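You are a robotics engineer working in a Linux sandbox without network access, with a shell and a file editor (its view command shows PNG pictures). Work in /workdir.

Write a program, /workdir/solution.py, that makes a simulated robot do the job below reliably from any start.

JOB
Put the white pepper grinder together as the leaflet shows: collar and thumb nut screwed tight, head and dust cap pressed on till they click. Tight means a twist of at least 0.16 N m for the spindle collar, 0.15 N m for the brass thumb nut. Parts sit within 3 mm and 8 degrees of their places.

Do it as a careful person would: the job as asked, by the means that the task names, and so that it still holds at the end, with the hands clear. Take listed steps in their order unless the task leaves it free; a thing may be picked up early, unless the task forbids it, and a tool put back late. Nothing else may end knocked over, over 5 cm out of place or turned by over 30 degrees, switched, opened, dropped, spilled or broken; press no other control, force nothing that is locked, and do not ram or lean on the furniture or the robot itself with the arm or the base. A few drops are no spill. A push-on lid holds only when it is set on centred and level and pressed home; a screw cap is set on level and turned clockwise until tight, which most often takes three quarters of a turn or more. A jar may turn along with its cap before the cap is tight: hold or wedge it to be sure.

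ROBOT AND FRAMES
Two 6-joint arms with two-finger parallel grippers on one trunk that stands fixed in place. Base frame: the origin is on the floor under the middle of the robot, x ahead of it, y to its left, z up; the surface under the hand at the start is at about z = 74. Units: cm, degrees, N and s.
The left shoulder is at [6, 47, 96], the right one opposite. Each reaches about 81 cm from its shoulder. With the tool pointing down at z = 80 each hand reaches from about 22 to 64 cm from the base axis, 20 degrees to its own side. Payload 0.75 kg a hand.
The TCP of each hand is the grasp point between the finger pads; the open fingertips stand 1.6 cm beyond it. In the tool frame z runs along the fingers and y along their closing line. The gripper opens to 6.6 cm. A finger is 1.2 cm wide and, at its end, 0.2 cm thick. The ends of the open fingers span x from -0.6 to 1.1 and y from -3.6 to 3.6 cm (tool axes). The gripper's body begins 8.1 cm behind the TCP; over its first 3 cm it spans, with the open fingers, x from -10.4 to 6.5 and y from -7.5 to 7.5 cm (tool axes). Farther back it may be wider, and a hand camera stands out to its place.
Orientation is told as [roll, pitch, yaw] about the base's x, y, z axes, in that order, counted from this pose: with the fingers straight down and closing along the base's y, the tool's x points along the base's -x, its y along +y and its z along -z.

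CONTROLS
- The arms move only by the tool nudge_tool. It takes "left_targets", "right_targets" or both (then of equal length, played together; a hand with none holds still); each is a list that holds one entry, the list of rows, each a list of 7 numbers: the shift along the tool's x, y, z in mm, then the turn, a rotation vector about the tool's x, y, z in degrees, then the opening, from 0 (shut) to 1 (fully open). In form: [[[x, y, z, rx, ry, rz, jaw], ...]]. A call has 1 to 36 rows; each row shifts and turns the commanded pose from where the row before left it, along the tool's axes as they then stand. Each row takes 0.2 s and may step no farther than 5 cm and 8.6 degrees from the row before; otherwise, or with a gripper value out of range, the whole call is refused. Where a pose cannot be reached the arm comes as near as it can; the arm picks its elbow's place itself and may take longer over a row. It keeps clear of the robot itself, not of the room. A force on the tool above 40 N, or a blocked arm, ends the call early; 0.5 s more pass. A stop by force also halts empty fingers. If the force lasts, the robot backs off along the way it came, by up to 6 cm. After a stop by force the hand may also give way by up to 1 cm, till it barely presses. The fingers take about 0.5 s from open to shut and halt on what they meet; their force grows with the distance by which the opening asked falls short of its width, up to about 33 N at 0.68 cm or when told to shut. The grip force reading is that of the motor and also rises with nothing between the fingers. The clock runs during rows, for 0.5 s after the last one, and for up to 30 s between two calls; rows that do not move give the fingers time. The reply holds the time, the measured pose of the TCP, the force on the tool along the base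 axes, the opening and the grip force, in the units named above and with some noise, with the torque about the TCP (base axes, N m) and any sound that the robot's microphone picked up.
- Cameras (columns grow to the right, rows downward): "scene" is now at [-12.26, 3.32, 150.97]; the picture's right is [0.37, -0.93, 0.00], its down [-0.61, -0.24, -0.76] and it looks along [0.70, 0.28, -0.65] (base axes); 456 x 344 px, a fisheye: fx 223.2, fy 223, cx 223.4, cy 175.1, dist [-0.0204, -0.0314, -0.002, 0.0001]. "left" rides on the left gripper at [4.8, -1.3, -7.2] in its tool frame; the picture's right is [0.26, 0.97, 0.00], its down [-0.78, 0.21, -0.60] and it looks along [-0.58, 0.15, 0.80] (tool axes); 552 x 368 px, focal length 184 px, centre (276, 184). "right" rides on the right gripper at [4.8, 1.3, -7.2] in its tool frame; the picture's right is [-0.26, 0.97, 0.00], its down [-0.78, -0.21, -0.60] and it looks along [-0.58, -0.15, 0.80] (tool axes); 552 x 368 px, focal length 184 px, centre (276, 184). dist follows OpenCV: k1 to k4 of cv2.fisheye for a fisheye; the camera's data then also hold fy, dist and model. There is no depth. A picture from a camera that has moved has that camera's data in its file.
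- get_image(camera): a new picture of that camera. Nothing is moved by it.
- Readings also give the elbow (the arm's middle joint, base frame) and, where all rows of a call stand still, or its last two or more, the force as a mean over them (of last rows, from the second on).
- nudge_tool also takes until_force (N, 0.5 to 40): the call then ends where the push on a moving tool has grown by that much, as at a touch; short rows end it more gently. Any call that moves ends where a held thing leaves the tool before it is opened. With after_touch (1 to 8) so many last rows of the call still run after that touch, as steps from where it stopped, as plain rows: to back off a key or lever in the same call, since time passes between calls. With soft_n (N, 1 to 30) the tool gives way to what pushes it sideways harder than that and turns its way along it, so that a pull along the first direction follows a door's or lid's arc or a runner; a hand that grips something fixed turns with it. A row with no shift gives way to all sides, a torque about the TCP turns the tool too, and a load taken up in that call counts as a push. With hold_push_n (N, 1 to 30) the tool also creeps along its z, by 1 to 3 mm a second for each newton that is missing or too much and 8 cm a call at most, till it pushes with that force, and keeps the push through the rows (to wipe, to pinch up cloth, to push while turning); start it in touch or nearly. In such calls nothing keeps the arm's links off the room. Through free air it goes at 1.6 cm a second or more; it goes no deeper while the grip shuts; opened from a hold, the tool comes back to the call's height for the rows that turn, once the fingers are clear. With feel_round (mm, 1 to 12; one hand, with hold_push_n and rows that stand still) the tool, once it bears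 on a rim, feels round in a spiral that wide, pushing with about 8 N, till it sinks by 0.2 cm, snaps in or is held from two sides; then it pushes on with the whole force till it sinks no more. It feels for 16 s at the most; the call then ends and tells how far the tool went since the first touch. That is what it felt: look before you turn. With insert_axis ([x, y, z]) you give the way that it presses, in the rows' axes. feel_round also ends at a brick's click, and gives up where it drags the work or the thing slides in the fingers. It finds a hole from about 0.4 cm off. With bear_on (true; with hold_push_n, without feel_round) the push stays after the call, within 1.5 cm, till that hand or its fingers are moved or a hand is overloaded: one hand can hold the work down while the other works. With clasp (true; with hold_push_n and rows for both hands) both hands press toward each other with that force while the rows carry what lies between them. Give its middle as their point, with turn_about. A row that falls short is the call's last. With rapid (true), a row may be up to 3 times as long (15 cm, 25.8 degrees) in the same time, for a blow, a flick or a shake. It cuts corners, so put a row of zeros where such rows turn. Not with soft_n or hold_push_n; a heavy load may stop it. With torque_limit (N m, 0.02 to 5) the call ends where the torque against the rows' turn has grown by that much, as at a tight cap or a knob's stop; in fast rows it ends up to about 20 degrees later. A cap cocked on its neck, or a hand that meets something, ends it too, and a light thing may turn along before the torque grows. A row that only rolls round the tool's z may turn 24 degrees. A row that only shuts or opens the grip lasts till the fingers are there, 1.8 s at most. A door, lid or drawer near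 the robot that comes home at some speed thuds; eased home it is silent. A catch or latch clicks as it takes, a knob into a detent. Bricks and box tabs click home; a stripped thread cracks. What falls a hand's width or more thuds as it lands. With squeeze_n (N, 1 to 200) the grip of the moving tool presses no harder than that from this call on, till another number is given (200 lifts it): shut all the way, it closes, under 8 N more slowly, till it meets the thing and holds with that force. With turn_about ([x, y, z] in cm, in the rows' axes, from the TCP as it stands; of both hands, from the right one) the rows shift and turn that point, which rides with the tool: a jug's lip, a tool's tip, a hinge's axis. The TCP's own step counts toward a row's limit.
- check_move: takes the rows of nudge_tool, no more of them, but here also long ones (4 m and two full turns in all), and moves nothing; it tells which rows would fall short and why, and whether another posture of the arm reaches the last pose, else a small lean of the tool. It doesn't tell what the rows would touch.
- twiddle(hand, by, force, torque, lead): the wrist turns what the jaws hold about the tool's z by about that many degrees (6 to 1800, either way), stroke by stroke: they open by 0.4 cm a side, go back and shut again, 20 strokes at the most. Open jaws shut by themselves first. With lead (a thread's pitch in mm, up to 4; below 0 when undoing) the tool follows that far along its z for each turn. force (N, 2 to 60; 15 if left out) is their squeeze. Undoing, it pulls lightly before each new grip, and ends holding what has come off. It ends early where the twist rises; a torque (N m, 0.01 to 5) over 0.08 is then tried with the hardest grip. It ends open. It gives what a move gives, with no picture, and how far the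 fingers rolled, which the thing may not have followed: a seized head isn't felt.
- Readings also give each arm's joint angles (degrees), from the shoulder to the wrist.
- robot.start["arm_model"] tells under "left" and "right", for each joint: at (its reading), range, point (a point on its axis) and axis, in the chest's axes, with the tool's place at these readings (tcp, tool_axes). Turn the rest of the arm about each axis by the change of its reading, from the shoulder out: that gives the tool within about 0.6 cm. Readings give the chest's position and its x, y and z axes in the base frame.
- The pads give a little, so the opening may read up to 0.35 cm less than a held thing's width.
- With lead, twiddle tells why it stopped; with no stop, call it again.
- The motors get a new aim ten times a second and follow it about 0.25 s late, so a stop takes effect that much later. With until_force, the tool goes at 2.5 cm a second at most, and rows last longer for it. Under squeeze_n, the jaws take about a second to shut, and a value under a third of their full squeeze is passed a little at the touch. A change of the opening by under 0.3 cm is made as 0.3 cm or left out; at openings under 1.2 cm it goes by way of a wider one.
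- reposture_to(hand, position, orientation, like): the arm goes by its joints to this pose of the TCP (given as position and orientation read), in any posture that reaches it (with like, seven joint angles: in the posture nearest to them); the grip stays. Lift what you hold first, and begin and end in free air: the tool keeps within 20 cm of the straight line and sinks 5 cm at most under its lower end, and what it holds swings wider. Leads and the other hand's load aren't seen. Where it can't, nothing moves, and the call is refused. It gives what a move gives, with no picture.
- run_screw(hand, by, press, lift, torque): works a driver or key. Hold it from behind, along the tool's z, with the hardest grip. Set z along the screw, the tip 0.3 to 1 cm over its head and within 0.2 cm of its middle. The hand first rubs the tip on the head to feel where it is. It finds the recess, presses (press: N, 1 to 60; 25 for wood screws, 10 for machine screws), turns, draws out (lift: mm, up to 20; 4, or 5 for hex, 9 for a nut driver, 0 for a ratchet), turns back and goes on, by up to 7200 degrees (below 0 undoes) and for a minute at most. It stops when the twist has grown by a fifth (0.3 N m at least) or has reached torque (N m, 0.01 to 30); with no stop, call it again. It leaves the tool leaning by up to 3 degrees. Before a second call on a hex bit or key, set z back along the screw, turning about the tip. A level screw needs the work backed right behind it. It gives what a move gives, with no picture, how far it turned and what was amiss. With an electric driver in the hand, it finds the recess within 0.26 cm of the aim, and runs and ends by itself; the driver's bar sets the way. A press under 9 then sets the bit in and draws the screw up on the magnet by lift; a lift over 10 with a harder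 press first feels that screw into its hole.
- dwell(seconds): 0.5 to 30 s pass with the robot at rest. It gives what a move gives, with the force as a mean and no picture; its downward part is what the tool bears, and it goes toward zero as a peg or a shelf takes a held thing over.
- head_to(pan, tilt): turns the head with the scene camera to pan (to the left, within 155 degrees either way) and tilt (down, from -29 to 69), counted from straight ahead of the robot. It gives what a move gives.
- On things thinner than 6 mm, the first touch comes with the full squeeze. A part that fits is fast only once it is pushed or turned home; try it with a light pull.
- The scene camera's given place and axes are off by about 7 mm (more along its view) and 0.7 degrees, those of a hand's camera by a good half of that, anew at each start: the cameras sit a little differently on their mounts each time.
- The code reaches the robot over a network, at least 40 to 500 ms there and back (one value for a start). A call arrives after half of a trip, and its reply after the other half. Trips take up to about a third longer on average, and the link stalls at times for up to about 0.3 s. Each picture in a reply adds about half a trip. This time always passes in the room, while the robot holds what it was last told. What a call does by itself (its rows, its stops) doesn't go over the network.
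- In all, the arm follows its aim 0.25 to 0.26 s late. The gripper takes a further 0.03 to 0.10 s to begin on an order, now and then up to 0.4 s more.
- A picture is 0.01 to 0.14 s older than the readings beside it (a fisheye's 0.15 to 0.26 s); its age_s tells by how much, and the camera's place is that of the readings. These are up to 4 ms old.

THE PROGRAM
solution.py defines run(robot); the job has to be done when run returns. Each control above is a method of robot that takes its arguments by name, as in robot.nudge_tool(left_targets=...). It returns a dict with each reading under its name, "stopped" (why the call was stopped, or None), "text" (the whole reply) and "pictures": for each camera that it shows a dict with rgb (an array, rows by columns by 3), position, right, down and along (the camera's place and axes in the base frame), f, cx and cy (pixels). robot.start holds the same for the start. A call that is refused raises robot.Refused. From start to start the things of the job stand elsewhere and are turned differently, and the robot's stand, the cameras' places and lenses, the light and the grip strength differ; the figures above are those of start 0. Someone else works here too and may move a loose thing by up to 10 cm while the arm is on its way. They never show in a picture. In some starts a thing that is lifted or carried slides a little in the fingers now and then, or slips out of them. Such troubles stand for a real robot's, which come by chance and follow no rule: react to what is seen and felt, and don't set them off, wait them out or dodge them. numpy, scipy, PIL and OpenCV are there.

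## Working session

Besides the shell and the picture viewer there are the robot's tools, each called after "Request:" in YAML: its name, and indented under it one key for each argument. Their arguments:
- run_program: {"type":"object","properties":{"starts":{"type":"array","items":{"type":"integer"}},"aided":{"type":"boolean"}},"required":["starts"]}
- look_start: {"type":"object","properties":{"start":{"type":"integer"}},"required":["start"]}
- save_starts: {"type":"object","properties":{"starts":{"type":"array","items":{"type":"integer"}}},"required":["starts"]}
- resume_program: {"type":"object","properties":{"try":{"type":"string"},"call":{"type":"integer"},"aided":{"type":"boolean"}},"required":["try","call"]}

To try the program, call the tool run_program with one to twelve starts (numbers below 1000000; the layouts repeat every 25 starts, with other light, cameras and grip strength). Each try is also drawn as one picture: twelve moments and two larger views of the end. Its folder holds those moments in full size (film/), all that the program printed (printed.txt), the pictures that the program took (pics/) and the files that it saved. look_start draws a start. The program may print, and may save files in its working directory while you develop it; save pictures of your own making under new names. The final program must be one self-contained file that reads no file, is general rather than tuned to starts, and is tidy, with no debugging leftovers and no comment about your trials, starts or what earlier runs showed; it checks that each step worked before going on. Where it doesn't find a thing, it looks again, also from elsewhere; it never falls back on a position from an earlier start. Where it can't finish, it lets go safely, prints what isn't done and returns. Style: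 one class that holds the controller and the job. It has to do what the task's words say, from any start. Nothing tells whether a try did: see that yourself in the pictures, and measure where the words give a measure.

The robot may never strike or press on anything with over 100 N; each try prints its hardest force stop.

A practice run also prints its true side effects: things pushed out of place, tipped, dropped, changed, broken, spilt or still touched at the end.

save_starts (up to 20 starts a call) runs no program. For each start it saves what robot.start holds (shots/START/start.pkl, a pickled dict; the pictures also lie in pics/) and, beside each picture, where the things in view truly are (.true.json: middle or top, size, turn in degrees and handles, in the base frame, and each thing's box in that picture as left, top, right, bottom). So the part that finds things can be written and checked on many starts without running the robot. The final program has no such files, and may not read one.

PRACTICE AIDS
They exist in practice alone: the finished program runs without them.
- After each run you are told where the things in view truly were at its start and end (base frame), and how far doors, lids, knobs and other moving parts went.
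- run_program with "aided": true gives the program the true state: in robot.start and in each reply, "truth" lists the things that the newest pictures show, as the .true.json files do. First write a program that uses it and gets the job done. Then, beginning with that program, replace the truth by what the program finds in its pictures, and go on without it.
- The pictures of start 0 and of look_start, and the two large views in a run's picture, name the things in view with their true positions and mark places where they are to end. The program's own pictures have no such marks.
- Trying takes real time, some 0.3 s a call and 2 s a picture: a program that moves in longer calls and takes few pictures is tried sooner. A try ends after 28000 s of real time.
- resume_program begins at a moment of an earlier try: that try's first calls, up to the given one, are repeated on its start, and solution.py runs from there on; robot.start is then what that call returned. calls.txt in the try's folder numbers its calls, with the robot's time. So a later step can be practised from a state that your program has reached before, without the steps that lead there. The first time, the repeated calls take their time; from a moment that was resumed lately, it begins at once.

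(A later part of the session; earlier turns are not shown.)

```bash
cd /workdir && cat dev/p1.py
```

```text
"""Assembles the pepper grinder: jar, collar, spring, cone, ring, head, nut, cap.

Units are cm, degrees, N and N m. Frames are 4 x 4 matrices. The arms' readings
are a few degrees off, so one Kalman filter holds the calibration of both arms and
cameras together with the places of all parts; it is fed with the edges that the
hand cameras see.
"""
import cv2
import numpy as np
from scipy.spatial import ConvexHull
from scipy.spatial.transform import Rotation

HANDS = ("left", "right")
SIDE = {"left": 1, "right": -1}
OTHER = {"left": "right", "right": "left"}
JOINTS = [0, 1, 3, 4, 5, 6]
RAD = np.pi / 180
TOOL_DOWN = np.diag([-1.0, 1.0, -1.0])
FULL_OPENING = 6.6
TABLE = 74.0
TRAY_FLOOR = 74.4
TRAY_RIM = 75.4

# Standard deviations of each arm's calibration terms before anything is seen.
CALIBRATION = {
    "base": [0.6, 0.6, 0.6, 0.4, 0.4, 0.4],
    "joint": [0.5, 0.5, 0.5, 2.5, 2.5, 2.5],
    "sag": [0.4, 0.4, 0.6],
    "local": [0.08, 0.08, 0.08, 0.2, 0.2, 0.2],
    "mount": [0.5, 0.5, 0.5, 0.45, 0.45, 0.45],
}
CAMERA_PLACE = np.array([4.83, -1.28, -7.25])
CAMERA_AXES = np.array([[0.2565, 0.9666, 0], [-0.7757, 0.206, -0.5966], [-0.5767, 0.1528, 0.8025]])

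# A joint rests at its aim + middle -/+ half, by the way it came.
PLAY_MIDDLE = [0, 1.4, 0.35, 0, 0.1, 0]
PLAY_HALF = [0.12, 1.22, 0.47, 0.15, 0.25, 0.12]
STIFFNESS = np.array([0.6, 3.0, 2.6, 0.15, 0.45, 0.15])  # N m a degree

#@SHAPES

class Trouble(Exception):
    """A step has not worked."""


def turn(vector):
    """Rotation matrix of a rotation vector in degrees."""
    return cv2.Rodrigues(np.asarray(vector, float) * RAD)[0]


def turn_vector(matrix):
    return Rotation.from_matrix(matrix).as_rotvec(degrees=True)


def frame(position=(0, 0, 0), axes=np.eye(3)):
    matrix = np.eye(4)
    matrix[:3, :3], matrix[:3, 3] = axes, position
    return matrix


def small_motion(six):
    return frame(six[:3], turn(six[3:]))


def inverse(matrix):
    return frame(-matrix[:3, :3].T @ matrix[:3, 3], matrix[:3, :3].T)


def carry(matrix, points):
    return np.asarray(points) @ matrix[:3, :3].T + matrix[:3, 3]


def shifted(matrix, shift):
    return frame(shift) @ matrix


def twists(matrix):
    """World twists of unit shifts along, and turns about, the axes of a frame."""
    axes = matrix[:3, :3]
    moments = np.cross(matrix[:3, 3], axes.T).T
    return np.block([[axes, moments * RAD], [np.zeros((3, 3)), axes * RAD]])


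def leaning(position, yaw, lean):
    """Tool frame whose fingers lean from straight down toward the heading yaw."""
    return frame(position, turn([0, 0, yaw]) @ turn([0, -lean, 0]) @ TOOL_DOWN)


def unit(vectors):
    return vectors / (np.linalg.norm(vectors, axis=-1, keepdims=True) + 1e-9)


def wrapped(angle):
    return (angle + 180) % 360 - 180


def ramp(values, low, high):
    return np.clip((values - low) / (high - low), 0, 1)


def circle(radius, height, count):
    angles = np.linspace(0, 2 * np.pi, count, endpoint=False)
    return np.c_[radius * np.cos(angles), radius * np.sin(angles), np.full(count, height)]


def disc(radius):
    return cv2.getStructuringElement(cv2.MORPH_ELLIPSE, (2 * radius + 1,) * 2)


def length(name):
    return max(height for _, height in SHAPES[name]["outline"])


def lowest(name, pose):
    """Height of a part's lowest point."""
    radius, height = np.transpose(SHAPES[name]["outline"])
    return pose[2, 3] + ((height - height.min()) * pose[2, 2] - radius * np.hypot(*pose[:2, 2])).min()


def faces(name):
    """Points on a part's faces, in its own frame."""
    outline = np.array(SHAPES[name]["outline"], float)
    pairs = [(a, b) for a, b in zip(outline, np.roll(outline, -1, 0)) if a[0] + b[0] > 0.6]
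    rings = [a + share * (b - a) for a, b in pairs for share in (0.25, 0.75)]
    return np.vstack([circle(radius, height, int(6 + 6 * radius)) for radius, height in rings])


def waist(name, pose):
    return carry(pose, [0, 0, GRIPS[name][3]])


def ground_under(name, pose):
    return np.r_[waist(name, pose)[:2], lowest(name, pose)]


def resting(name, place, tilt=0, yaw=0):
    """Pose of a part that rests on the ground, its waist over a place and its top tilted toward yaw."""
    pose = frame(axes=turn([0, 0, yaw]) @ turn([0, tilt, 0]))
    return shifted(pose, place - ground_under(name, pose))


def tilt_and_yaw(pose):
    """Undoes the turn in resting()."""
    return np.arccos(pose[2, 2].clip(-1, 1)) / RAD, np.arctan2(pose[1, 2], pose[0, 2]) / RAD


def level(pose):
    return abs(pose[2, 2]) > 0.98


def lying(pose):
    return abs(pose[2, 2]) < 0.5


def on_ground(pose, slack):
    """Spread of a pose that stands, lies or is propped up, and may be shifted and turned like that."""
    if level(pose):
        return [slack, slack, 0.02, 0.1, 0.1, 0]
    if lying(pose):
        return [0.05, slack, slack, 25 * slack, 2, 0]
    return [slack, slack, slack / 2, 14 * slack, 14 * slack, 0]


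def yaw_and_lean(tool):
    """Undoes leaning()."""
    yaw = np.arctan2(-tool[0, 1], tool[1, 1]) / RAD
    ahead, _, up = turn([0, 0, -yaw]) @ tool[:3, 2]
    return yaw, np.arctan2(ahead, -up) / RAD


def project(view, points):
    """Pixels of points in the camera's frame, and which of them lie in the picture."""
    pixels = points[..., :2] / points[..., 2:].clip(0.1) * view["f"] + view["centre"]
    inside = (pixels > 4) & (pixels < np.array(view["rgb"].shape[1::-1]) - 5)
    return pixels, inside.all(-1) & (points[..., 2] > 1)


def sample(image, pixels):
    grid = np.asarray(pixels, np.float32).reshape(len(pixels), -1, 2)
    values = cv2.remap(image, grid, None, cv2.INTER_LINEAR, borderMode=cv2.BORDER_REPLICATE)
    return values.reshape(pixels.shape[:-1] + image.shape[2:])


class GrinderAssembly:
    def __init__(self, robot):
        self.robot = robot
        self.reading = start = robot.start
        self.slots, spread = {}, []
        for key, values in ([((h, k), v) for h in HANDS for k, v in CALIBRATION.items()]
                            + [(name, [0] * 6) for name in SHAPES]):
            self.slots[key] = slice(len(spread), len(spread) + len(values))
            spread += values
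        self.state = np.zeros(len(spread))
        self.cov = np.diag(np.square(spread))
        self.model = {h: self.read_model(h) for h in HANDS}
        self.joints = {h: self.read_joints(h, self.read_pose(h)) for h in HANDS}
        self.aim = {h: self.read_pose(h) for h in HANDS}
        self.opening = {h: start[h + "_grip_width"] for h in HANDS}
        self.play = {h: np.array([PLAY_MIDDLE, PLAY_HALF]) for h in HANDS}
        self.lens = {}
        for hand in HANDS:
            mirror = np.array([1, SIDE[hand], 1])
            axes = CAMERA_AXES * mirror * np.array([[SIDE[hand]], [1], [1]])
            self.lens[hand] = frame(CAMERA_PLACE * mirror, Rotation.from_matrix(axes.T).as_matrix())
        self.seen_at = dict(self.joints)
        self.parent, self.anchor, self.fallen = {}, {}, {}
        self.lost, self.unsure, self.decoys, self.setbacks = set(), set(), [], 0
        self.white, self.rims = {}, np.zeros(PLAN.shape[:2], bool)
        self.finger = ConvexHull(FINGER_HULL).equations
        self.solid = {}
        for name, shape in SHAPES.items():
            corners = [(r if r else -1, z + 0.5) for r, z in shape["outline"]]
            solid = cv2.fillPoly(np.zeros((550, 150), np.uint8), [np.int32(np.round(np.multiply(corners, 50)))], 1)
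            self.solid[name] = cv2.erode(solid, np.ones((3, 3), np.uint8))
        self.sounds, self.done = [], []

    # ------------------------------------------------------------ kinematics

    def read_model(self, hand):
        model = self.reading["arm_model"][hand]
        chest = frame(self.reading["chest position"], np.transpose(self.reading["chest axes"]))
        axes = Rotation.from_matrix(np.transpose(model["tool_axes"])).as_matrix()
        return {"at": np.array(model["at"])[JOINTS],
                "range": np.array(model["range"])[JOINTS],
                "point": carry(chest, model["point"])[JOINTS],
                "axis": unit(np.array(model["axis"])[JOINTS] @ chest[:3, :3].T),
                "tool": chest @ frame(model["tcp"], axes)}

    def read_pose(self, hand):
        axes = Rotation.from_euler("xyz", self.reading[hand + "_orientation"], degrees=True)
        return frame(self.reading[hand + "_position"], axes.as_matrix() @ TOOL_DOWN)

    def read_joints(self, hand, pose):
        """The joint readings, refined with the more finely read pose."""
        return self.joints_for(hand, pose, np.array(self.reading[hand + "_joint angles"])[JOINTS])

    def chain(self, hand, joints, base=np.eye(4)):
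        """Tool frame of the nominal arm and the world twists of its joints."""
        model, link = self.model[hand], base
        axes, points = [], []
        for axis, point, angle in zip(model["axis"], model["point"], joints - model["at"]):
            axes.append(link[:3, :3] @ axis)
            points.append(carry(link, point))
            rotation = turn(axis * angle)
            link = link @ frame(point - rotation @ point, rotation)
        return link @ model["tool"], np.hstack([np.cross(points, axes), axes]).T * RAD

    def joints_for(self, hand, pose, joints):
        """Joint angles near the given ones at which the arm reads this pose."""
        for _ in range(4):
            tool, jacobian = self.chain(hand, joints)
            jacobian[:3] += np.cross(jacobian[3:].T, tool[:3, 3]).T
            jacobian[3:] *= 20
            miss = np.r_[pose[:3, 3] - tool[:3, 3], 20 * RAD * turn_vector(pose[:3, :3] @ tool[:3, :3].T)]
            joints = joints + np.linalg.solve(jacobian.T @ jacobian + 2e-3 * np.eye(6), jacobian.T @ miss)
        return joints

    def term(self, *key):
        return self.state[self.slots[key]]

    def calibrated(self, hand, joints):
        """True tool frame, its twists per joint and its twists per term of the state."""
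        shoulder = frame(self.model[hand]["point"][1])
        base = shoulder @ small_motion(self.term(hand, "base")) @ inverse(shoulder)
        pitches = np.array([joints[1], joints[1] + joints[2] - 90, joints[1] + joints[2] + joints[4] - 90])
        loads = np.array([np.sin(pitches[0] * RAD), np.cos(pitches[1] * RAD), np.cos(pitches[2] * RAD)])
        bent = joints + self.term(hand, "joint")
        bent[[1, 2, 4]] += loads * self.term(hand, "sag")
        tool, per_joint = self.chain(hand, bent, base)
        tool = tool @ small_motion(self.term(hand, "local"))
        per_term = np.zeros((6, len(self.state)))
        per_term[:, self.slots[hand, "base"]] = twists(shoulder)
        per_term[:, self.slots[hand, "joint"]] = per_joint
        per_term[:, self.slots[hand, "sag"]] = per_joint[:, [1, 2, 4]] * loads
        per_term[:, self.slots[hand, "local"]] = twists(tool)
        return tool, per_joint, per_term

    def tool(self, hand):
        return self.calibrated(hand, self.joints[hand])[0]

    def solve(self, hand, pose, joints, offset=np.eye(4)):
        """Joint angles that bring tool @ offset to the pose, or None.

        Near a straight wrist the heading gives way, so that the forearm does not spin.
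        """
        low, high = self.model[hand]["range"].T + [[4], [-4]]
        weights = np.array([1, 1, 1, 20, 20, 2])
        for _ in range(40):
            tool, jacobian, _ = self.calibrated(hand, joints)
            place = tool @ offset
            jacobian[:3] += np.cross(jacobian[3:].T, place[:3, 3]).T
            miss = np.r_[pose[:3, 3] - place[:3, 3], RAD * turn_vector(pose[:3, :3] @ place[:3, :3].T)]
            calm = RAD * np.exp(-(joints[4] / 18) ** 2)
            rows = np.vstack([jacobian * weights[:, None], calm * np.eye(6)[3]])
            miss = np.r_[miss * weights, -calm * joints[3]]
            step = np.linalg.solve(rows.T @ rows + 2e-5 * np.eye(6), rows.T @ miss)
            largest = np.abs(step).max()
            joints = np.clip(joints + step * 15 / max(15, largest), low, high)
            if largest < 0.01:
                break
        return joints if np.abs(miss[:5]).max() < 0.15 else None

    def heading(self, hand, point):
        """Direction from the shoulder to a point."""
        x, y = np.asarray(point)[:2] - self.model[hand]["point"][1][:2]
        return np.arctan2(y, x) / RAD

    # ---------------------------------------------------------------- motion

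    def call(self, control, **arguments):
        self.reading = getattr(self.robot, control)(**arguments)
        for hand in HANDS:
            self.joints[hand] = self.read_joints(hand, self.read_pose(hand))
        self.sounds += [line for line in self.reading["text"].splitlines() if line.startswith("heard")]
        return self.reading

    def send(self, hand, aims, settle=2, **options):
        """Leads the commanded pose through the aims; tells whether it was stopped on the way."""
        rows, jaw = [], float(np.clip(self.opening[hand] / FULL_OPENING, 0, 1))
        for aim in aims:
            step = inverse(self.aim[hand]) @ aim
            vector = turn_vector(step[:3, :3])
            count = int(max(np.linalg.norm(step[:3, 3]) / 4.5, np.linalg.norm(vector) / 8)) + 1
            for i in range(count):
                shift = turn(-vector * i / count) @ step[:3, 3] * 10
                rows.append((np.r_[shift, vector] / count).tolist() + [jaw])
            self.aim[hand] = aim
        rows += [[0, 0, 0, 0, 0, 0, jaw]] * settle
        for first in range(0, len(rows), 36):
            reply = self.call("nudge_tool", **{hand + "_targets": [rows[first:first + 36]]}, **options)
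            if reply["stopped"]:
                self.aim[hand] = self.read_pose(hand)
                break
            if "out of reach" in reply["text"]:
                self.sync(hand)
                break
        self.check_grip(hand)
        return bool(reply["stopped"]) or "out of reach" in reply["text"]

    def reposture(self, hand, pose, joints):
        """Goes by the joints to a commanded pose; tells whether the robot agreed to."""
        angles = Rotation.from_matrix(pose[:3, :3] @ TOOL_DOWN).as_euler("xyz", degrees=True)
        try:
            self.call("reposture_to", hand=hand, position=pose[:3, 3].tolist(), orientation=angles.tolist(),
                      like=np.insert(joints, 2, 0).tolist())
        except self.robot.Refused:
            return False
        self.aim[hand] = self.read_pose(hand) if self.reading["stopped"] else pose
        return True

    def sync(self, hand):
        """Makes the commanded pose the one that is read."""
        self.aim[hand] = self.read_pose(hand)
        self.reposture(hand, self.aim[hand], self.joints[hand])

    def path(self, hand, pose, step, offset):
        """Joint angles along the straight way from here to the pose."""
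        joints = self.joints[hand]
        here = self.tool(hand) @ offset
        shift, vector = pose[:3, 3] - here[:3, 3], turn_vector(pose[:3, :3] @ here[:3, :3].T)
        count = int(max(np.linalg.norm(shift) / step, np.linalg.norm(vector) / 6)) + 1
        path = []
        for share in np.arange(1, count + 1) / count:
            between = frame(here[:3, 3] + share * shift, turn(share * vector) @ here[:3, :3])
            joints = self.solve(hand, between, joints, offset)
            if joints is None:
                raise Trouble(f"the {hand} hand cannot reach {np.round(pose[:3, 3])}")
            path.append(joints)
        return path

    def follow(self, hand, path, learn=True, **options):
        """Follows a joint path, aiming each joint ahead by its play."""
        middle, half = self.play[hand]
        held = self.joints[hand]
        aimed = self.joints_for(hand, self.aim[hand], held)
        aims, travel = [], np.zeros(6)
        for joints in path:
            moves = np.abs(joints - held) > 0.03
            way = np.sign(joints - held)
            travel = np.where(moves, np.where(way * travel > 0, travel, 0) + joints - held, travel)
            aimed = np.where(moves, joints - middle + way * half, aimed)
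            held = np.where(moves, joints, held)
            aims.append(self.chain(hand, aimed)[0])
        stopped = self.send(hand, aims, **options)
        if learn and not stopped:
            miss = np.clip(self.joints[hand] - held, -1, 1) * (travel != 0)
            middle += 0.45 * miss
            half -= 0.04 * miss * np.sign(travel)
        return stopped

    def move(self, hand, pose, step=2.0, within=None, offset=np.eye(4)):
        """Moves tool @ offset straight to the pose through free air, correcting until within reach."""
        for _ in range(4):
            stopped = self.follow(hand, self.path(hand, pose, step, offset))
            miss = np.linalg.norm((self.tool(hand) @ offset - pose)[:3, 3])
            if stopped:
                step = min(step, 0.7)
            elif within is None or miss < within:
                return
        if miss > 1:
            raise Trouble(f"the {hand} hand does not get to {np.round(pose[:3, 3])}")

    def set_opening(self, hand, width, **options):
        self.opening[hand] = width
        self.send(hand, [], settle=3, **options)
        return self.reading[hand + "_grip_width"]
```

```bash
cd /workdir && cat dev/p2.py
```

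```text
    # -------------------------------------------------------------- estimates

    def thing(self, name):
        """Frame of a part or of a tool, and its twists per term of the state."""
        if name in HANDS:
            tool, _, per_term = self.calibrated(name, self.joints[name])
            return tool, per_term
        if self.parent[name]:
            base, per_term = self.thing(self.parent[name])
        else:
            base, per_term = np.eye(4), np.zeros((6, len(self.state)))
        pose = base @ self.anchor[name] @ small_motion(self.state[self.slots[name]])
        per_term[:, self.slots[name]] = twists(pose)
        return pose, per_term

    def pose(self, name):
        return self.thing(name)[0]

    def root(self, name):
        """The part that a part is mounted on, or that part itself."""
        return self.root(self.parent[name]) if self.parent[name] in SHAPES else name

    def footing(self, name):
        """A part's frame, or a level frame under it if it is not upright."""
        pose = self.pose(name)
        return frame(ground_under(name, pose)) if self.fallen[name] else pose

    def known(self):
        return [name for name in self.parent if self.root(name) not in self.lost]

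    def held(self, hand):
        return next((name for name in self.parent if self.parent[name] == hand), None)

    def camera(self, hand):
        tool, per_term = self.thing(hand)
        mount = self.lens[hand]
        lens = tool @ frame(mount[:3, 3]) @ small_motion(self.term(hand, "mount"))
        per_term[:, self.slots[hand, "mount"]] = twists(lens)
        return lens @ frame(axes=mount[:3, :3]), per_term

    def assume(self, name, pose, spread, parent=None):
        """Begins the estimate of a part anew, fixed to the world, a tool or another part."""
        self.anchor[name] = inverse(self.pose(parent)) @ pose if parent else pose
        self.parent[name] = parent
        if parent not in HANDS:
            self.fallen[name] = pose[2, 2] < 0.98
        self.lost.discard(name)
        slot = self.slots[name]
        self.state[slot], self.cov[slot], self.cov[:, slot] = 0, 0, 0
        self.cov[slot, slot] = np.diag(np.square(spread))

    def stand(self, name, spread=0.3):
        """Takes a part as standing on the table, near where it was thought to be."""
        self.assume(name, frame([*self.pose(name)[:2, 3], TABLE]), [spread, spread, 0.02, 0.1, 0.1, 0])

    def loosen(self, name, spread):
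        slot = self.slots[name]
        self.cov[slot, slot] += np.diag(np.square(spread))

    def distrust(self):
        """Allows for a false sighting having spoilt the calibration, and drops the parts that were only glimpsed."""
        for hand in HANDS:
            for key in ("base", "joint", "sag"):
                self.loosen((hand, key), np.multiply(CALIBRATION[key], 0.25))
        self.lost |= self.unsure

    def age(self, hand):
        """Lets the local part of the calibration fade with the way that the arm has gone."""
        way = np.linalg.norm((self.joints[hand] - self.seen_at[hand]) * [1, 1, 0.7, 0.5, 0.5, 0.3])
        kept = np.exp(-way / 25)
        slot = self.slots[hand, "local"]
        self.state[slot] *= kept
        self.cov[slot] *= kept
        self.cov[:, slot] *= kept
        self.cov[slot, slot] += np.diag(np.square(CALIBRATION["local"])) * (1 - kept ** 2)
        self.seen_at[hand] = self.joints[hand]

    # ---------------------------------------------------------------- seeing

    def picture(self, hand):
        shot = self.robot.get_image(camera=hand)["pictures"][hand]
        for each in HANDS:
            self.age(each)
        view = {"hand": hand, "f": shot["f"], "centre": np.array([shot["cx"], shot["cy"]]) - 0.5,
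                "rgb": np.asarray(shot["rgb"], np.float32), "blurred": {}}
        view["rgb"] = view["rgb"] * (128 / self.table_colour(view))
        soft = self.blurred(view, 0.8)
        yellow = (soft[..., :2].min(2) - soft[..., 2]) / (soft.max(2) + 15)
        view["corns"] = dict(view, rgb=500 * yellow.clip(0.03, 0.22)[..., None], blurred={})
        return view

    def table_colour(self, view):
        """Colour of the bare table in this camera, by which its pictures are balanced."""
        hand = view["hand"]
        camera = self.camera(hand)[0]
        points = np.mgrid[20:72:1.0, -45:45:1.0, TABLE:TABLE + 1].reshape(3, -1).T
        pixels, seen = project(view, carry(inverse(camera), points))
        seen[seen] = ~self.behind_fingers(points[seen], camera[:3, 3])
        if seen.sum() > 50:
            colours = sample(view["rgb"], pixels[seen])
            balanced = colours / self.white.get(hand, 1)
            grey = balanced.min(1) > (0.87 if hand in self.white else 0.66) * balanced.max(1)
            grey &= colours[:, 1] > 0.5 * np.percentile(colours[:, 1], 90)
            if grey.sum() > 300 or hand not in self.white:
                self.white[hand] = np.median(colours[grey], axis=0)
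        return self.white.get(hand, np.full(3, 128, np.float32))

    def blurred(self, view, sigma):
        sigma = round(sigma * 2.5) / 2.5
        if sigma not in view["blurred"]:
            view["blurred"][sigma] = cv2.GaussianBlur(view["rgb"], (0, 0), sigma).reshape(view["rgb"].shape)
        return view["blurred"][sigma]

    def behind_fingers(self, points, eye):
        hidden = np.zeros(len(points), bool)
        for hand in HANDS:
            to_tool = inverse(self.tool(hand))
            gap = np.array([0, self.reading[hand + "_grip_width"] / 2, 0])
            for mirror in ([1, 1, 1], [1, -1, 1]):
                near = self.finger[:, :3] @ (carry(to_tool, eye) * mirror - gap) + self.finger[:, 3]
                far = (carry(to_tool, points) * mirror - gap) @ self.finger[:, :3].T + self.finger[:, 3]
                crossing = near / (near - far + 1e-12)
                enter = np.where(far < near, crossing, 0).max(1).clip(0)
                leave = np.where(far > near, crossing, 1).min(1).clip(None, 1)
                hidden |= enter < leave
        return hidden

    def behind_part(self, name, pose, points, eye, or_before=False):
        """Which points a part at this pose hides from the eye."""
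        points, eye = carry(inverse(pose), points), carry(inverse(pose), eye)
        radius, height = np.max(SHAPES[name]["outline"], axis=0)
        reach, rays = np.hypot(radius, height / 2), unit(eye - points)
        along = (([0, 0, height / 2] - points) * rays).sum(1)
        steps = along[:, None] + np.arange(-reach, reach, 0.06)
        trace = points[:, None] + rays[:, None] * steps[..., None]
        cells = np.stack([np.hypot(trace[..., 0], trace[..., 1]), trace[..., 2] + 0.5], -1) * 50
        solid = cv2.remap(self.solid[name], cells.astype(np.float32), None, cv2.INTER_NEAREST)
        return ((solid > 0) & ((steps > 0.04) | or_before)).any(1)

    def visible(self, view, name, pose, points, outline_only=False):
        """Which points of a part, given in its own frame, the camera can see."""
        camera = self.camera(view["hand"])[0]
        points = carry(pose, points)
        seen = project(view, carry(inverse(camera), points))[1]
        seen &= ~self.behind_fingers(points, camera[:3, 3])
        for other in {name, *self.known()}:
            if seen.any():
                place = pose if other == name else self.pose(other)
                seen[seen] = ~self.behind_part(other, place, points[seen], camera[:3, 3], outline_only and other == name)
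        return seen

    def edges(self, view, name, pose, more_rings=()):
        """Points and tangents of a part's visible edges, in its own frame."""
        shape = SHAPES[name]
        outline = np.array(shape["outline"], float)
        eye = carry(inverse(pose), self.camera(view["hand"])[0][:3, 3])
        per_cm = view["f"] / np.linalg.norm(eye) / 3
        points, tangents = [], []
        for radius, height in [*outline[shape["rings"]], *more_rings]:
            points.append(circle(radius, height, int(np.clip(2 * np.pi * radius * per_cm, 12, 64))))
            tangents.append(unit(np.cross([0, 0, 1], points[-1])))
        for corner in shape["sides"]:
            (radius, height), (widening, rise) = outline[corner], outline[corner + 1] - outline[corner]
            cosine = (radius + widening / rise * (eye[2] - height)) / np.hypot(*eye[:2])
            if abs(cosine) < 0.95:
                count = int(np.clip(rise * per_cm * np.hypot(*eye[:2]) / np.linalg.norm(eye), 2, 14))
                for angle in np.arctan2(eye[1], eye[0]) + np.arccos(cosine) * np.array([-1, 1]):
                    outward = np.array([np.cos(angle), np.sin(angle), 0])
                    side = outward * widening + [0, 0, rise]
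                    points.append(outward * radius + [0, 0, height] + np.outer((np.arange(count) + 0.5) / count, side))
                    tangents.append(np.tile(unit(side), (count, 1)))
        points, tangents = np.vstack(points), np.vstack(tangents)
        seen = self.visible(view, name, pose, points, outline_only=name == "jar")
        return points[seen], tangents[seen]

    def edge_geometry(self, view, relative, points, tangents):
        """Pixels and normals of edge points, and their shift per small motion of the thing."""
        local = carry(relative, points)
        pixels = project(view, local)[0]
        along = unit(project(view, local + 0.01 * tangents @ relative[:3, :3].T)[0] - pixels)
        normals = np.c_[-along[:, 1], along[:, 0]]
        slope = np.c_[normals, -(normals * local[:, :2]).sum(1) / local[:, 2]] * view["f"] / local[:, 2:]
        slope = slope @ relative[:3, :3]
        return pixels, normals, np.c_[slope, np.cross(points, slope) * RAD]

    def edge_offsets(self, view, pixels, normals, window, sigma):
        """Distance along each normal to the likeliest edge in the picture, and its weight."""
        steps = np.arange(-window - 1, window + 1.01, 0.5)
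        lines = pixels[:, None] + normals[:, None] * steps[:, None]
        beside = 2 * sigma * np.c_[normals[:, 1], -normals[:, 0]][:, None]
        profile = sum(sample(self.blurred(view, sigma), lines + k * beside) for k in (-1, 0, 1)) / 3
        contrast = np.linalg.norm(profile[:, 2:] - profile[:, :-2], axis=2) * sigma / 0.8
        before, here, after, steps = contrast[:, :-2], contrast[:, 1:-1], contrast[:, 2:], steps[2:-2]
        merit = ((here >= after) & (here > before)) * np.minimum(here, 25) * np.exp(-(steps / window) ** 2)
        best = np.arange(len(pixels)), merit.argmax(1)
        refine = (before - after)[best] / ((before - 2 * here + after)[best] - 1e-9)
        offsets = steps[best[1]] + 0.25 * refine.clip(-1, 1)
        weights = (merit[best] > 2) * np.minimum(here[best] / 12, 1) / (1 + (4 * offsets / window) ** 2)
        return offsets, weights

    def best_match(self, view, relative, points, tangents, cov, sigma):
        """Searches the poses that the covariance allows for the one whose edges show best."""
        image = self.blurred(view, max(sigma, 1.2))
        normals = self.edge_geometry(view, relative, points, tangents)[1]
        values, vectors = np.linalg.eigh(cov)
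        root = vectors * np.sqrt(values.clip(0))
        random = np.random.default_rng(0)
        draws = np.vstack([np.zeros(6), 1.4 * random.standard_normal((1500, 6))])
        for scatter in (0.45, 0.25, 0.12, 0):
            motions = draws @ root.T
            moved = points + motions[:, None, :3] + np.cross(motions[:, None, 3:] * RAD, points)
            pixels = project(view, carry(relative, moved))[0]
            contrast = np.linalg.norm(sample(image, pixels + normals) - sample(image, pixels - normals), axis=2)
            merit = (contrast / (contrast + 14)).mean(1) - 0.004 * (draws ** 2).sum(1)
            elite = draws[np.argsort(-merit)[:12]]
            draws = np.vstack([elite, np.repeat(elite, 30, 0) + scatter * random.standard_normal((360, 6))])
        return root @ elite[0]

    def refine(self, view, relative, edges_at, motion, cov, sigma):
        """Fits a thing's small motion to the edges; gives it, its information and the fit's quality."""
        for window in (4, 3, 3, 2, 2):
            if window != 3:
                points, tangents = edges_at(motion)
            if len(points) < 10:
                return motion, np.zeros((6, 6)), np.zeros(6), 0
            pixels, normals, slope = self.edge_geometry(view, relative @ small_motion(motion), points, tangents)
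            offsets, weights = self.edge_offsets(view, pixels, normals, window * max(1, sigma / 1.4), sigma)
            information = slope.T @ (slope * weights[:, None]) / sigma ** 2
            pull = slope.T @ (offsets * weights) / sigma ** 2 + information @ motion
            motion = cov @ np.linalg.solve(np.eye(6) + information @ cov, pull)
        return motion, information, pull, weights.mean()

    def relation(self, hand, name):
        """A thing's frame in a camera's, and its small motion per term of the state."""
        (pose, thing_terms), (camera, camera_terms) = self.thing(name), self.camera(hand)
        return inverse(camera) @ pose, np.linalg.solve(twists(pose), thing_terms - camera_terms)

    def absorb(self, per_term, information, pull, floor):
        """Kalman update by a measured small motion, known no better than the floor allows."""
        spread = per_term @ self.cov @ per_term.T + np.diag(np.square(floor))
        gain = self.cov @ per_term.T @ np.linalg.inv(np.eye(6) + information @ spread)
        self.state += gain @ pull
        self.cov -= gain @ information @ per_term @ self.cov
        self.cov = (self.cov + self.cov.T) / 2

    def calibrate_mount(self, view):
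        """Finds the camera's place on the hand from the outline of the open fingers."""
        hand, points, tangents, inside = view["hand"], [], [], []
        gap = np.array([0, self.reading[hand + "_grip_width"] / 2, 0])
        for mirror in ([1, 1, 1], [1, -1, 1]):
            for first, last, count in FINGER_EDGES:
                side = np.subtract(last, first)
                points.append((first + gap + np.outer((np.arange(count) + 0.7) / (count + 0.4), side)) * mirror)
                tangents.append(np.tile(unit(side) * mirror, (count, 1)))
                inside.append(np.tile((gap + [0, 0.3, 0]) * mirror, (count, 1)))
        points, tangents, inside = np.vstack(points), np.vstack(tangents), np.vstack(inside)
        relative = self.relation(hand, hand)[0]
        pixels, normals, _ = self.edge_geometry(view, relative, points, tangents)
        normals *= np.sign(((pixels - project(view, carry(relative, inside))[0]) * normals).sum(1))[:, None]
        brightness, shift = np.log(self.blurred(view, 0.8).mean(2) + 10), np.zeros(3)
        for step, count, width in ((0.12, 13, 2.5), (0.04, 4, 1.5)):
            shifts = shift + step * np.mgrid[(slice(-count, count + 1),) * 3].reshape(3, -1).T
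            pixels = project(view, carry(relative, points + shifts[:, None]))[0]
            contrast = sample(brightness, pixels + width * normals) - sample(brightness, pixels - width * normals)
            shift = shifts[contrast.clip(-0.2, 0.5).mean(1).argmax()]
        self.term(hand, "mount")[:3] -= shift
        relative, per_term = self.relation(hand, hand)
        _, information, pull, quality = self.refine(view, relative, lambda motion: (points, tangents), np.zeros(6),
                                                    per_term @ self.cov @ per_term.T, 0.8)
        self.absorb(per_term, information, pull, [0.01, 0.01, 0.02, 0.2, 0.2, 0.2])
        return quality

    def measure(self, view, name, pose=None, spread=None):
        """Fits a part's edges near its estimate, or near a given pose; None if too little of it can show."""
        view = view["corns"] if name == "jar" else view
        if pose is None:
            pose, (relative, per_term) = self.pose(name), self.relation(view["hand"], name)
        else:
            relative, per_term = inverse(self.camera(view["hand"])[0]) @ pose, None
        cov = per_term @ self.cov @ per_term.T if spread is None else np.diag(np.square(spread))
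        points, tangents = self.edges(view, name, pose)
        if len(points) < (30 if self.parent.get(name) == OTHER[view["hand"]] else 14):
            return None
        distance = np.linalg.norm(relative[:3, 3])
        sigma = max(0.8, SHAPES[name].get("grain", 0) * view["f"] / distance)
        floor = np.array([0.002 * distance] * 3 + [0.7, 0.7, 0]) * sigma / 0.8
        cov = cov + np.diag(floor ** 2)
        motion = self.best_match(view, relative, points, tangents, cov, sigma)
        motion, information, pull, quality = self.refine(
            view, relative, lambda motion: self.edges(view, name, pose @ small_motion(motion)), motion, cov, sigma)
        return {"quality": quality, "surprise": motion @ np.linalg.solve(cov + 1e-9 * np.eye(6), motion),
                "pose": pose @ small_motion(motion), "update": (per_term, information, pull, floor)}

    def ways_to_rest(self, name, place):
        """Poses in which a part can rest at a place: on the ground, and on or against a rim that runs there."""
        radius = SHAPES[name]["patch"][0]
        ways = [(place[2], tilt) for tilt in (0, *TILTS[name])]
        if self.rims[np.linalg.norm(PLAN - place[:2], axis=2) < radius + 0.6].any():
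            slant = np.arcsin(min(0.7 / radius, 0.7)) / RAD
            for end in {0, 180} & {0, *TILTS[name]}:
                ways += [(TRAY_RIM, end), (place[2], abs(end - slant))]
        return [resting(name, [*place[:2], height], tilt, yaw)
                for height, tilt in ways for yaw in range(0, 360 if tilt % 180 else 1, 30)]

    def measure_resting(self, view, name, guess):
        """Fits a part that rests on the ground as in a guess; gives the fit's quality and pose."""
        fit = self.measure(view, name, guess, on_ground(guess, 0.2 + 0.2 * SHAPES[name]["patch"][0]))
        if not fit:
            return 0, guess
        tilt, yaw = tilt_and_yaw(fit["pose"])
        if level(guess) or lying(guess) or level(fit["pose"]):
            tilt = tilt_and_yaw(guess)[0]
        place = [*waist(name, fit["pose"])[:2], lowest(name, guess)]
        return fit["quality"], resting(name, place, tilt, yaw)

    def agreement(self, view, name, pose):
        """From -1 to 1 for each visible edge point of a part, how well the picture's lines run along it."""
        coils = SHAPES[name].get("coils", ())
        points, tangents = self.edges(view, name, pose, coils)
        if len(points) < 10:
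            return np.zeros(1)
        pixels, normals, _ = self.edge_geometry(view, inverse(self.camera(view["hand"])[0]) @ pose, points, tangents)
        down, right = np.gradient(self.blurred(view, 0.4 if coils else 0.8), axis=(0, 1))
        tensor = np.dstack([product.mean(2) for product in (right ** 2, down ** 2, right * down)])
        (xx, yy, xy), (x, y) = sample(cv2.GaussianBlur(tensor, (0, 0), 1), pixels).T, normals.T
        return ((xx - yy) * (x ** 2 - y ** 2) + 4 * xy * x * y) / (xx + yy + 10)

    def hollow(self, view, name, pose):
        """From -1 to 1, how dark the opening in a part's foot is, as far as it faces the camera."""
        relative = inverse(self.camera(view["hand"])[0]) @ pose
        pixels = project(view, carry(relative, circle(SHAPES[name]["outline"][0][0] / 2, 0, 12)))[0]
        facing = max(0, unit(relative[:3, 3]) @ relative[:3, 2])
        return facing * (1 - 2 * ramp(sample(view["rgb"], pixels).max(1).mean() / (0.25 + facing), 55, 112))

    # -------------------------------------------------------------- searching

    def trays(self, view):
        """Mask of the teal and the purple tray, with all that stands on them."""
        if "trays" not in view:
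            soft = self.blurred(view, 1.2)
            red, green, blue = np.moveaxis(soft / (soft.max(2, keepdims=True) + 25), 2, 0)
            view["trays"] = np.zeros(red.shape, np.uint8)
            for coloured in (np.minimum(green, blue) - red > 0.17, (blue - green > 0.15) & (red - green > 0.04)):
                coloured = cv2.morphologyEx(np.uint8(coloured), cv2.MORPH_OPEN, np.ones((3, 3)))
                patches = cv2.findContours(coloured, cv2.RETR_EXTERNAL, cv2.CHAIN_APPROX_SIMPLE)[0]
                patches = [patch for patch in patches if cv2.contourArea(patch) > 250]
                if patches:
                    cv2.fillConvexPoly(view["trays"], cv2.convexHull(np.vstack(patches)), 1)
        return view["trays"]

    def plan_view(self, view, image, height):
        """A level grid over the table, an image's values on it, and where the camera sees it."""
        camera = self.camera(view["hand"])[0]
        grid = np.dstack([PLAN, np.full(PLAN.shape[:2], height)])
        pixels, seen = project(view, carry(inverse(camera), grid))
        seen &= np.linalg.norm(grid - camera[:3, 3], axis=2) < 42
        seen[seen] = ~self.behind_fingers(grid[seen], camera[:3, 3])
        return grid, sample(image, pixels) * seen, seen

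    def map_rims(self, view):
        """Notes where the trays' rims run, as far as the picture shows it."""
        _, low, seen_low = self.plan_view(view, self.trays(view), TABLE + 0.5)
        _, high, seen_high = self.plan_view(view, self.trays(view), TRAY_RIM)
        seen = cv2.erode(np.uint8(seen_low & seen_high), np.ones((9, 9))) > 0
        inside = low & high
        self.rims[seen] = (inside > cv2.erode(inside, disc(1)))[seen]

    def likeness(self, view, name):
        """How much each pixel has the colour of a part."""
        soft = self.blurred(view, 0.8)
        bright = soft.max(2) + 15
        if name == "head":
            return ramp((soft[..., 0] - soft[..., 1:].max(2)) / bright, 0.15, 0.35)
        if name in ("nut", "jar"):
            yellow = (soft[..., :2].min(2) - soft[..., 2]) / bright
            return ramp(yellow, 0.15, 0.35) if name == "nut" else ramp(yellow, 0.06, 0.15)
        grey = 1 - ramp(np.ptp(soft, axis=2) / bright, 0.15, 0.3)
        if name == "collar":
            return grey * (1 - ramp(bright, 60, 85))
        # The other parts are as grey as the table: there they show only by their sharp edges.
        fine = np.log(bright) - cv2.GaussianBlur(np.log(bright), (0, 0), 2)
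        fine = np.sqrt(cv2.GaussianBlur(fine ** 2, (0, 0), 1))
        sharp = ramp(fine / max(0.008, 2.5 * np.median(fine)), 1, 2.5)
        sharp *= cv2.erode(np.uint8((grey > 0.5) & (bright > 50)), disc(5))
        reach = int(2.1 * SHAPES[name]["patch"][0] ** 2) + 3
        filled = cv2.erode(cv2.dilate(sharp, disc(reach)), disc(reach + 2))
        return grey * np.maximum(filled, cv2.erode(self.trays(view), np.ones((5, 5))))

    def blobs(self, view, name, likeness):
        """Places on the table where the picture has a patch of a part's colour and size."""
        radius, middle = SHAPES[name]["patch"]
        camera = self.camera(view["hand"])[0]
        grid, plan, seen = self.plan_view(view, likeness, TRAY_FLOOR + middle)
        plan = cv2.GaussianBlur(plan, (0, 0), radius / 0.45) - cv2.GaussianBlur(plan, (0, 0), radius / 0.2)
        peaks = (plan == cv2.dilate(plan, np.ones((7, 7)))) & (plan > 0.1) & seen
        places = grid[peaks][np.argsort(-plan[peaks])]
        for decoy in self.decoys:
            places = places[np.linalg.norm(places[:, :2] - decoy, axis=1) > 1.5]
        for other in self.known():
            if other != name and len(places):
                pose = self.pose(other)
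                apart = np.linalg.norm(places[:, :2] - pose[:2, 3], axis=1) > SHAPES[other]["patch"][0] + radius / 2
                places = places[(apart | (pose[2, 3] > 79)) & ~self.behind_part(other, pose, places, camera[:3, 3])]
        return places[:5]

    def values_at(self, view, image, name, pose, points):
        """An image's values at those points, given in a part's frame, that the camera can see."""
        points = carry(pose, points[self.visible(view, name, pose, points)])
        pixels = project(view, carry(inverse(self.camera(view["hand"])[0]), points))[0]
        return sample(image, pixels) if len(pixels) else np.zeros(0)

    def colour_match(self, view, name, pose, likeness):
        """By how much a part's surface has more of its colour than the ground around it, if both show."""
        camera = self.camera(view["hand"])[0]
        middle = carry(pose, [0, 0, length(name) / 2])
        around = middle * [1, 1, 0] + circle(SHAPES[name]["patch"][0] + 0.9, TRAY_FLOOR, 24)
        everything = np.vstack([carry(pose, faces(name))[::4], around])
        free = project(view, carry(inverse(camera), everything))[1] & ~self.behind_fingers(everything, camera[:3, 3])
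        inside = self.values_at(view, likeness, name, pose, faces(name))
        outside = self.values_at(view, likeness, name, pose, carry(inverse(pose), around))
        if min(len(inside), len(outside)) < 6:
            return 0
        return (inside.mean() - np.sqrt(np.mean(outside ** 2))) * ramp(free.mean(), 0.6, 0.95)

    def support(self, view, place):
        """Height of the ground under a place."""
        pixels = project(view, carry(inverse(self.camera(view["hand"])[0]), [[*place[:2], TRAY_RIM - 0.5]]))[0]
        return TRAY_FLOOR if sample(self.trays(view), pixels).all() else TABLE

    def spot(self, view, name):
        """The best pose for a part anywhere in a picture, and its score."""
        likeness = self.likeness(view, name)
        best = 0, None
        for place in self.blobs(view, name, likeness):
            guesses = self.ways_to_rest(name, [*place[:2], TABLE if name == "jar" else self.support(view, place)])
            for guess in guesses if name in self.unsure else guesses[:1]:
                quality, pose = self.measure_resting(view, name, guess)
                score = quality and quality * self.colour_match(view, name, pose, likeness)
                if score > best[0]:
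                    best = score, pose
        return best
```

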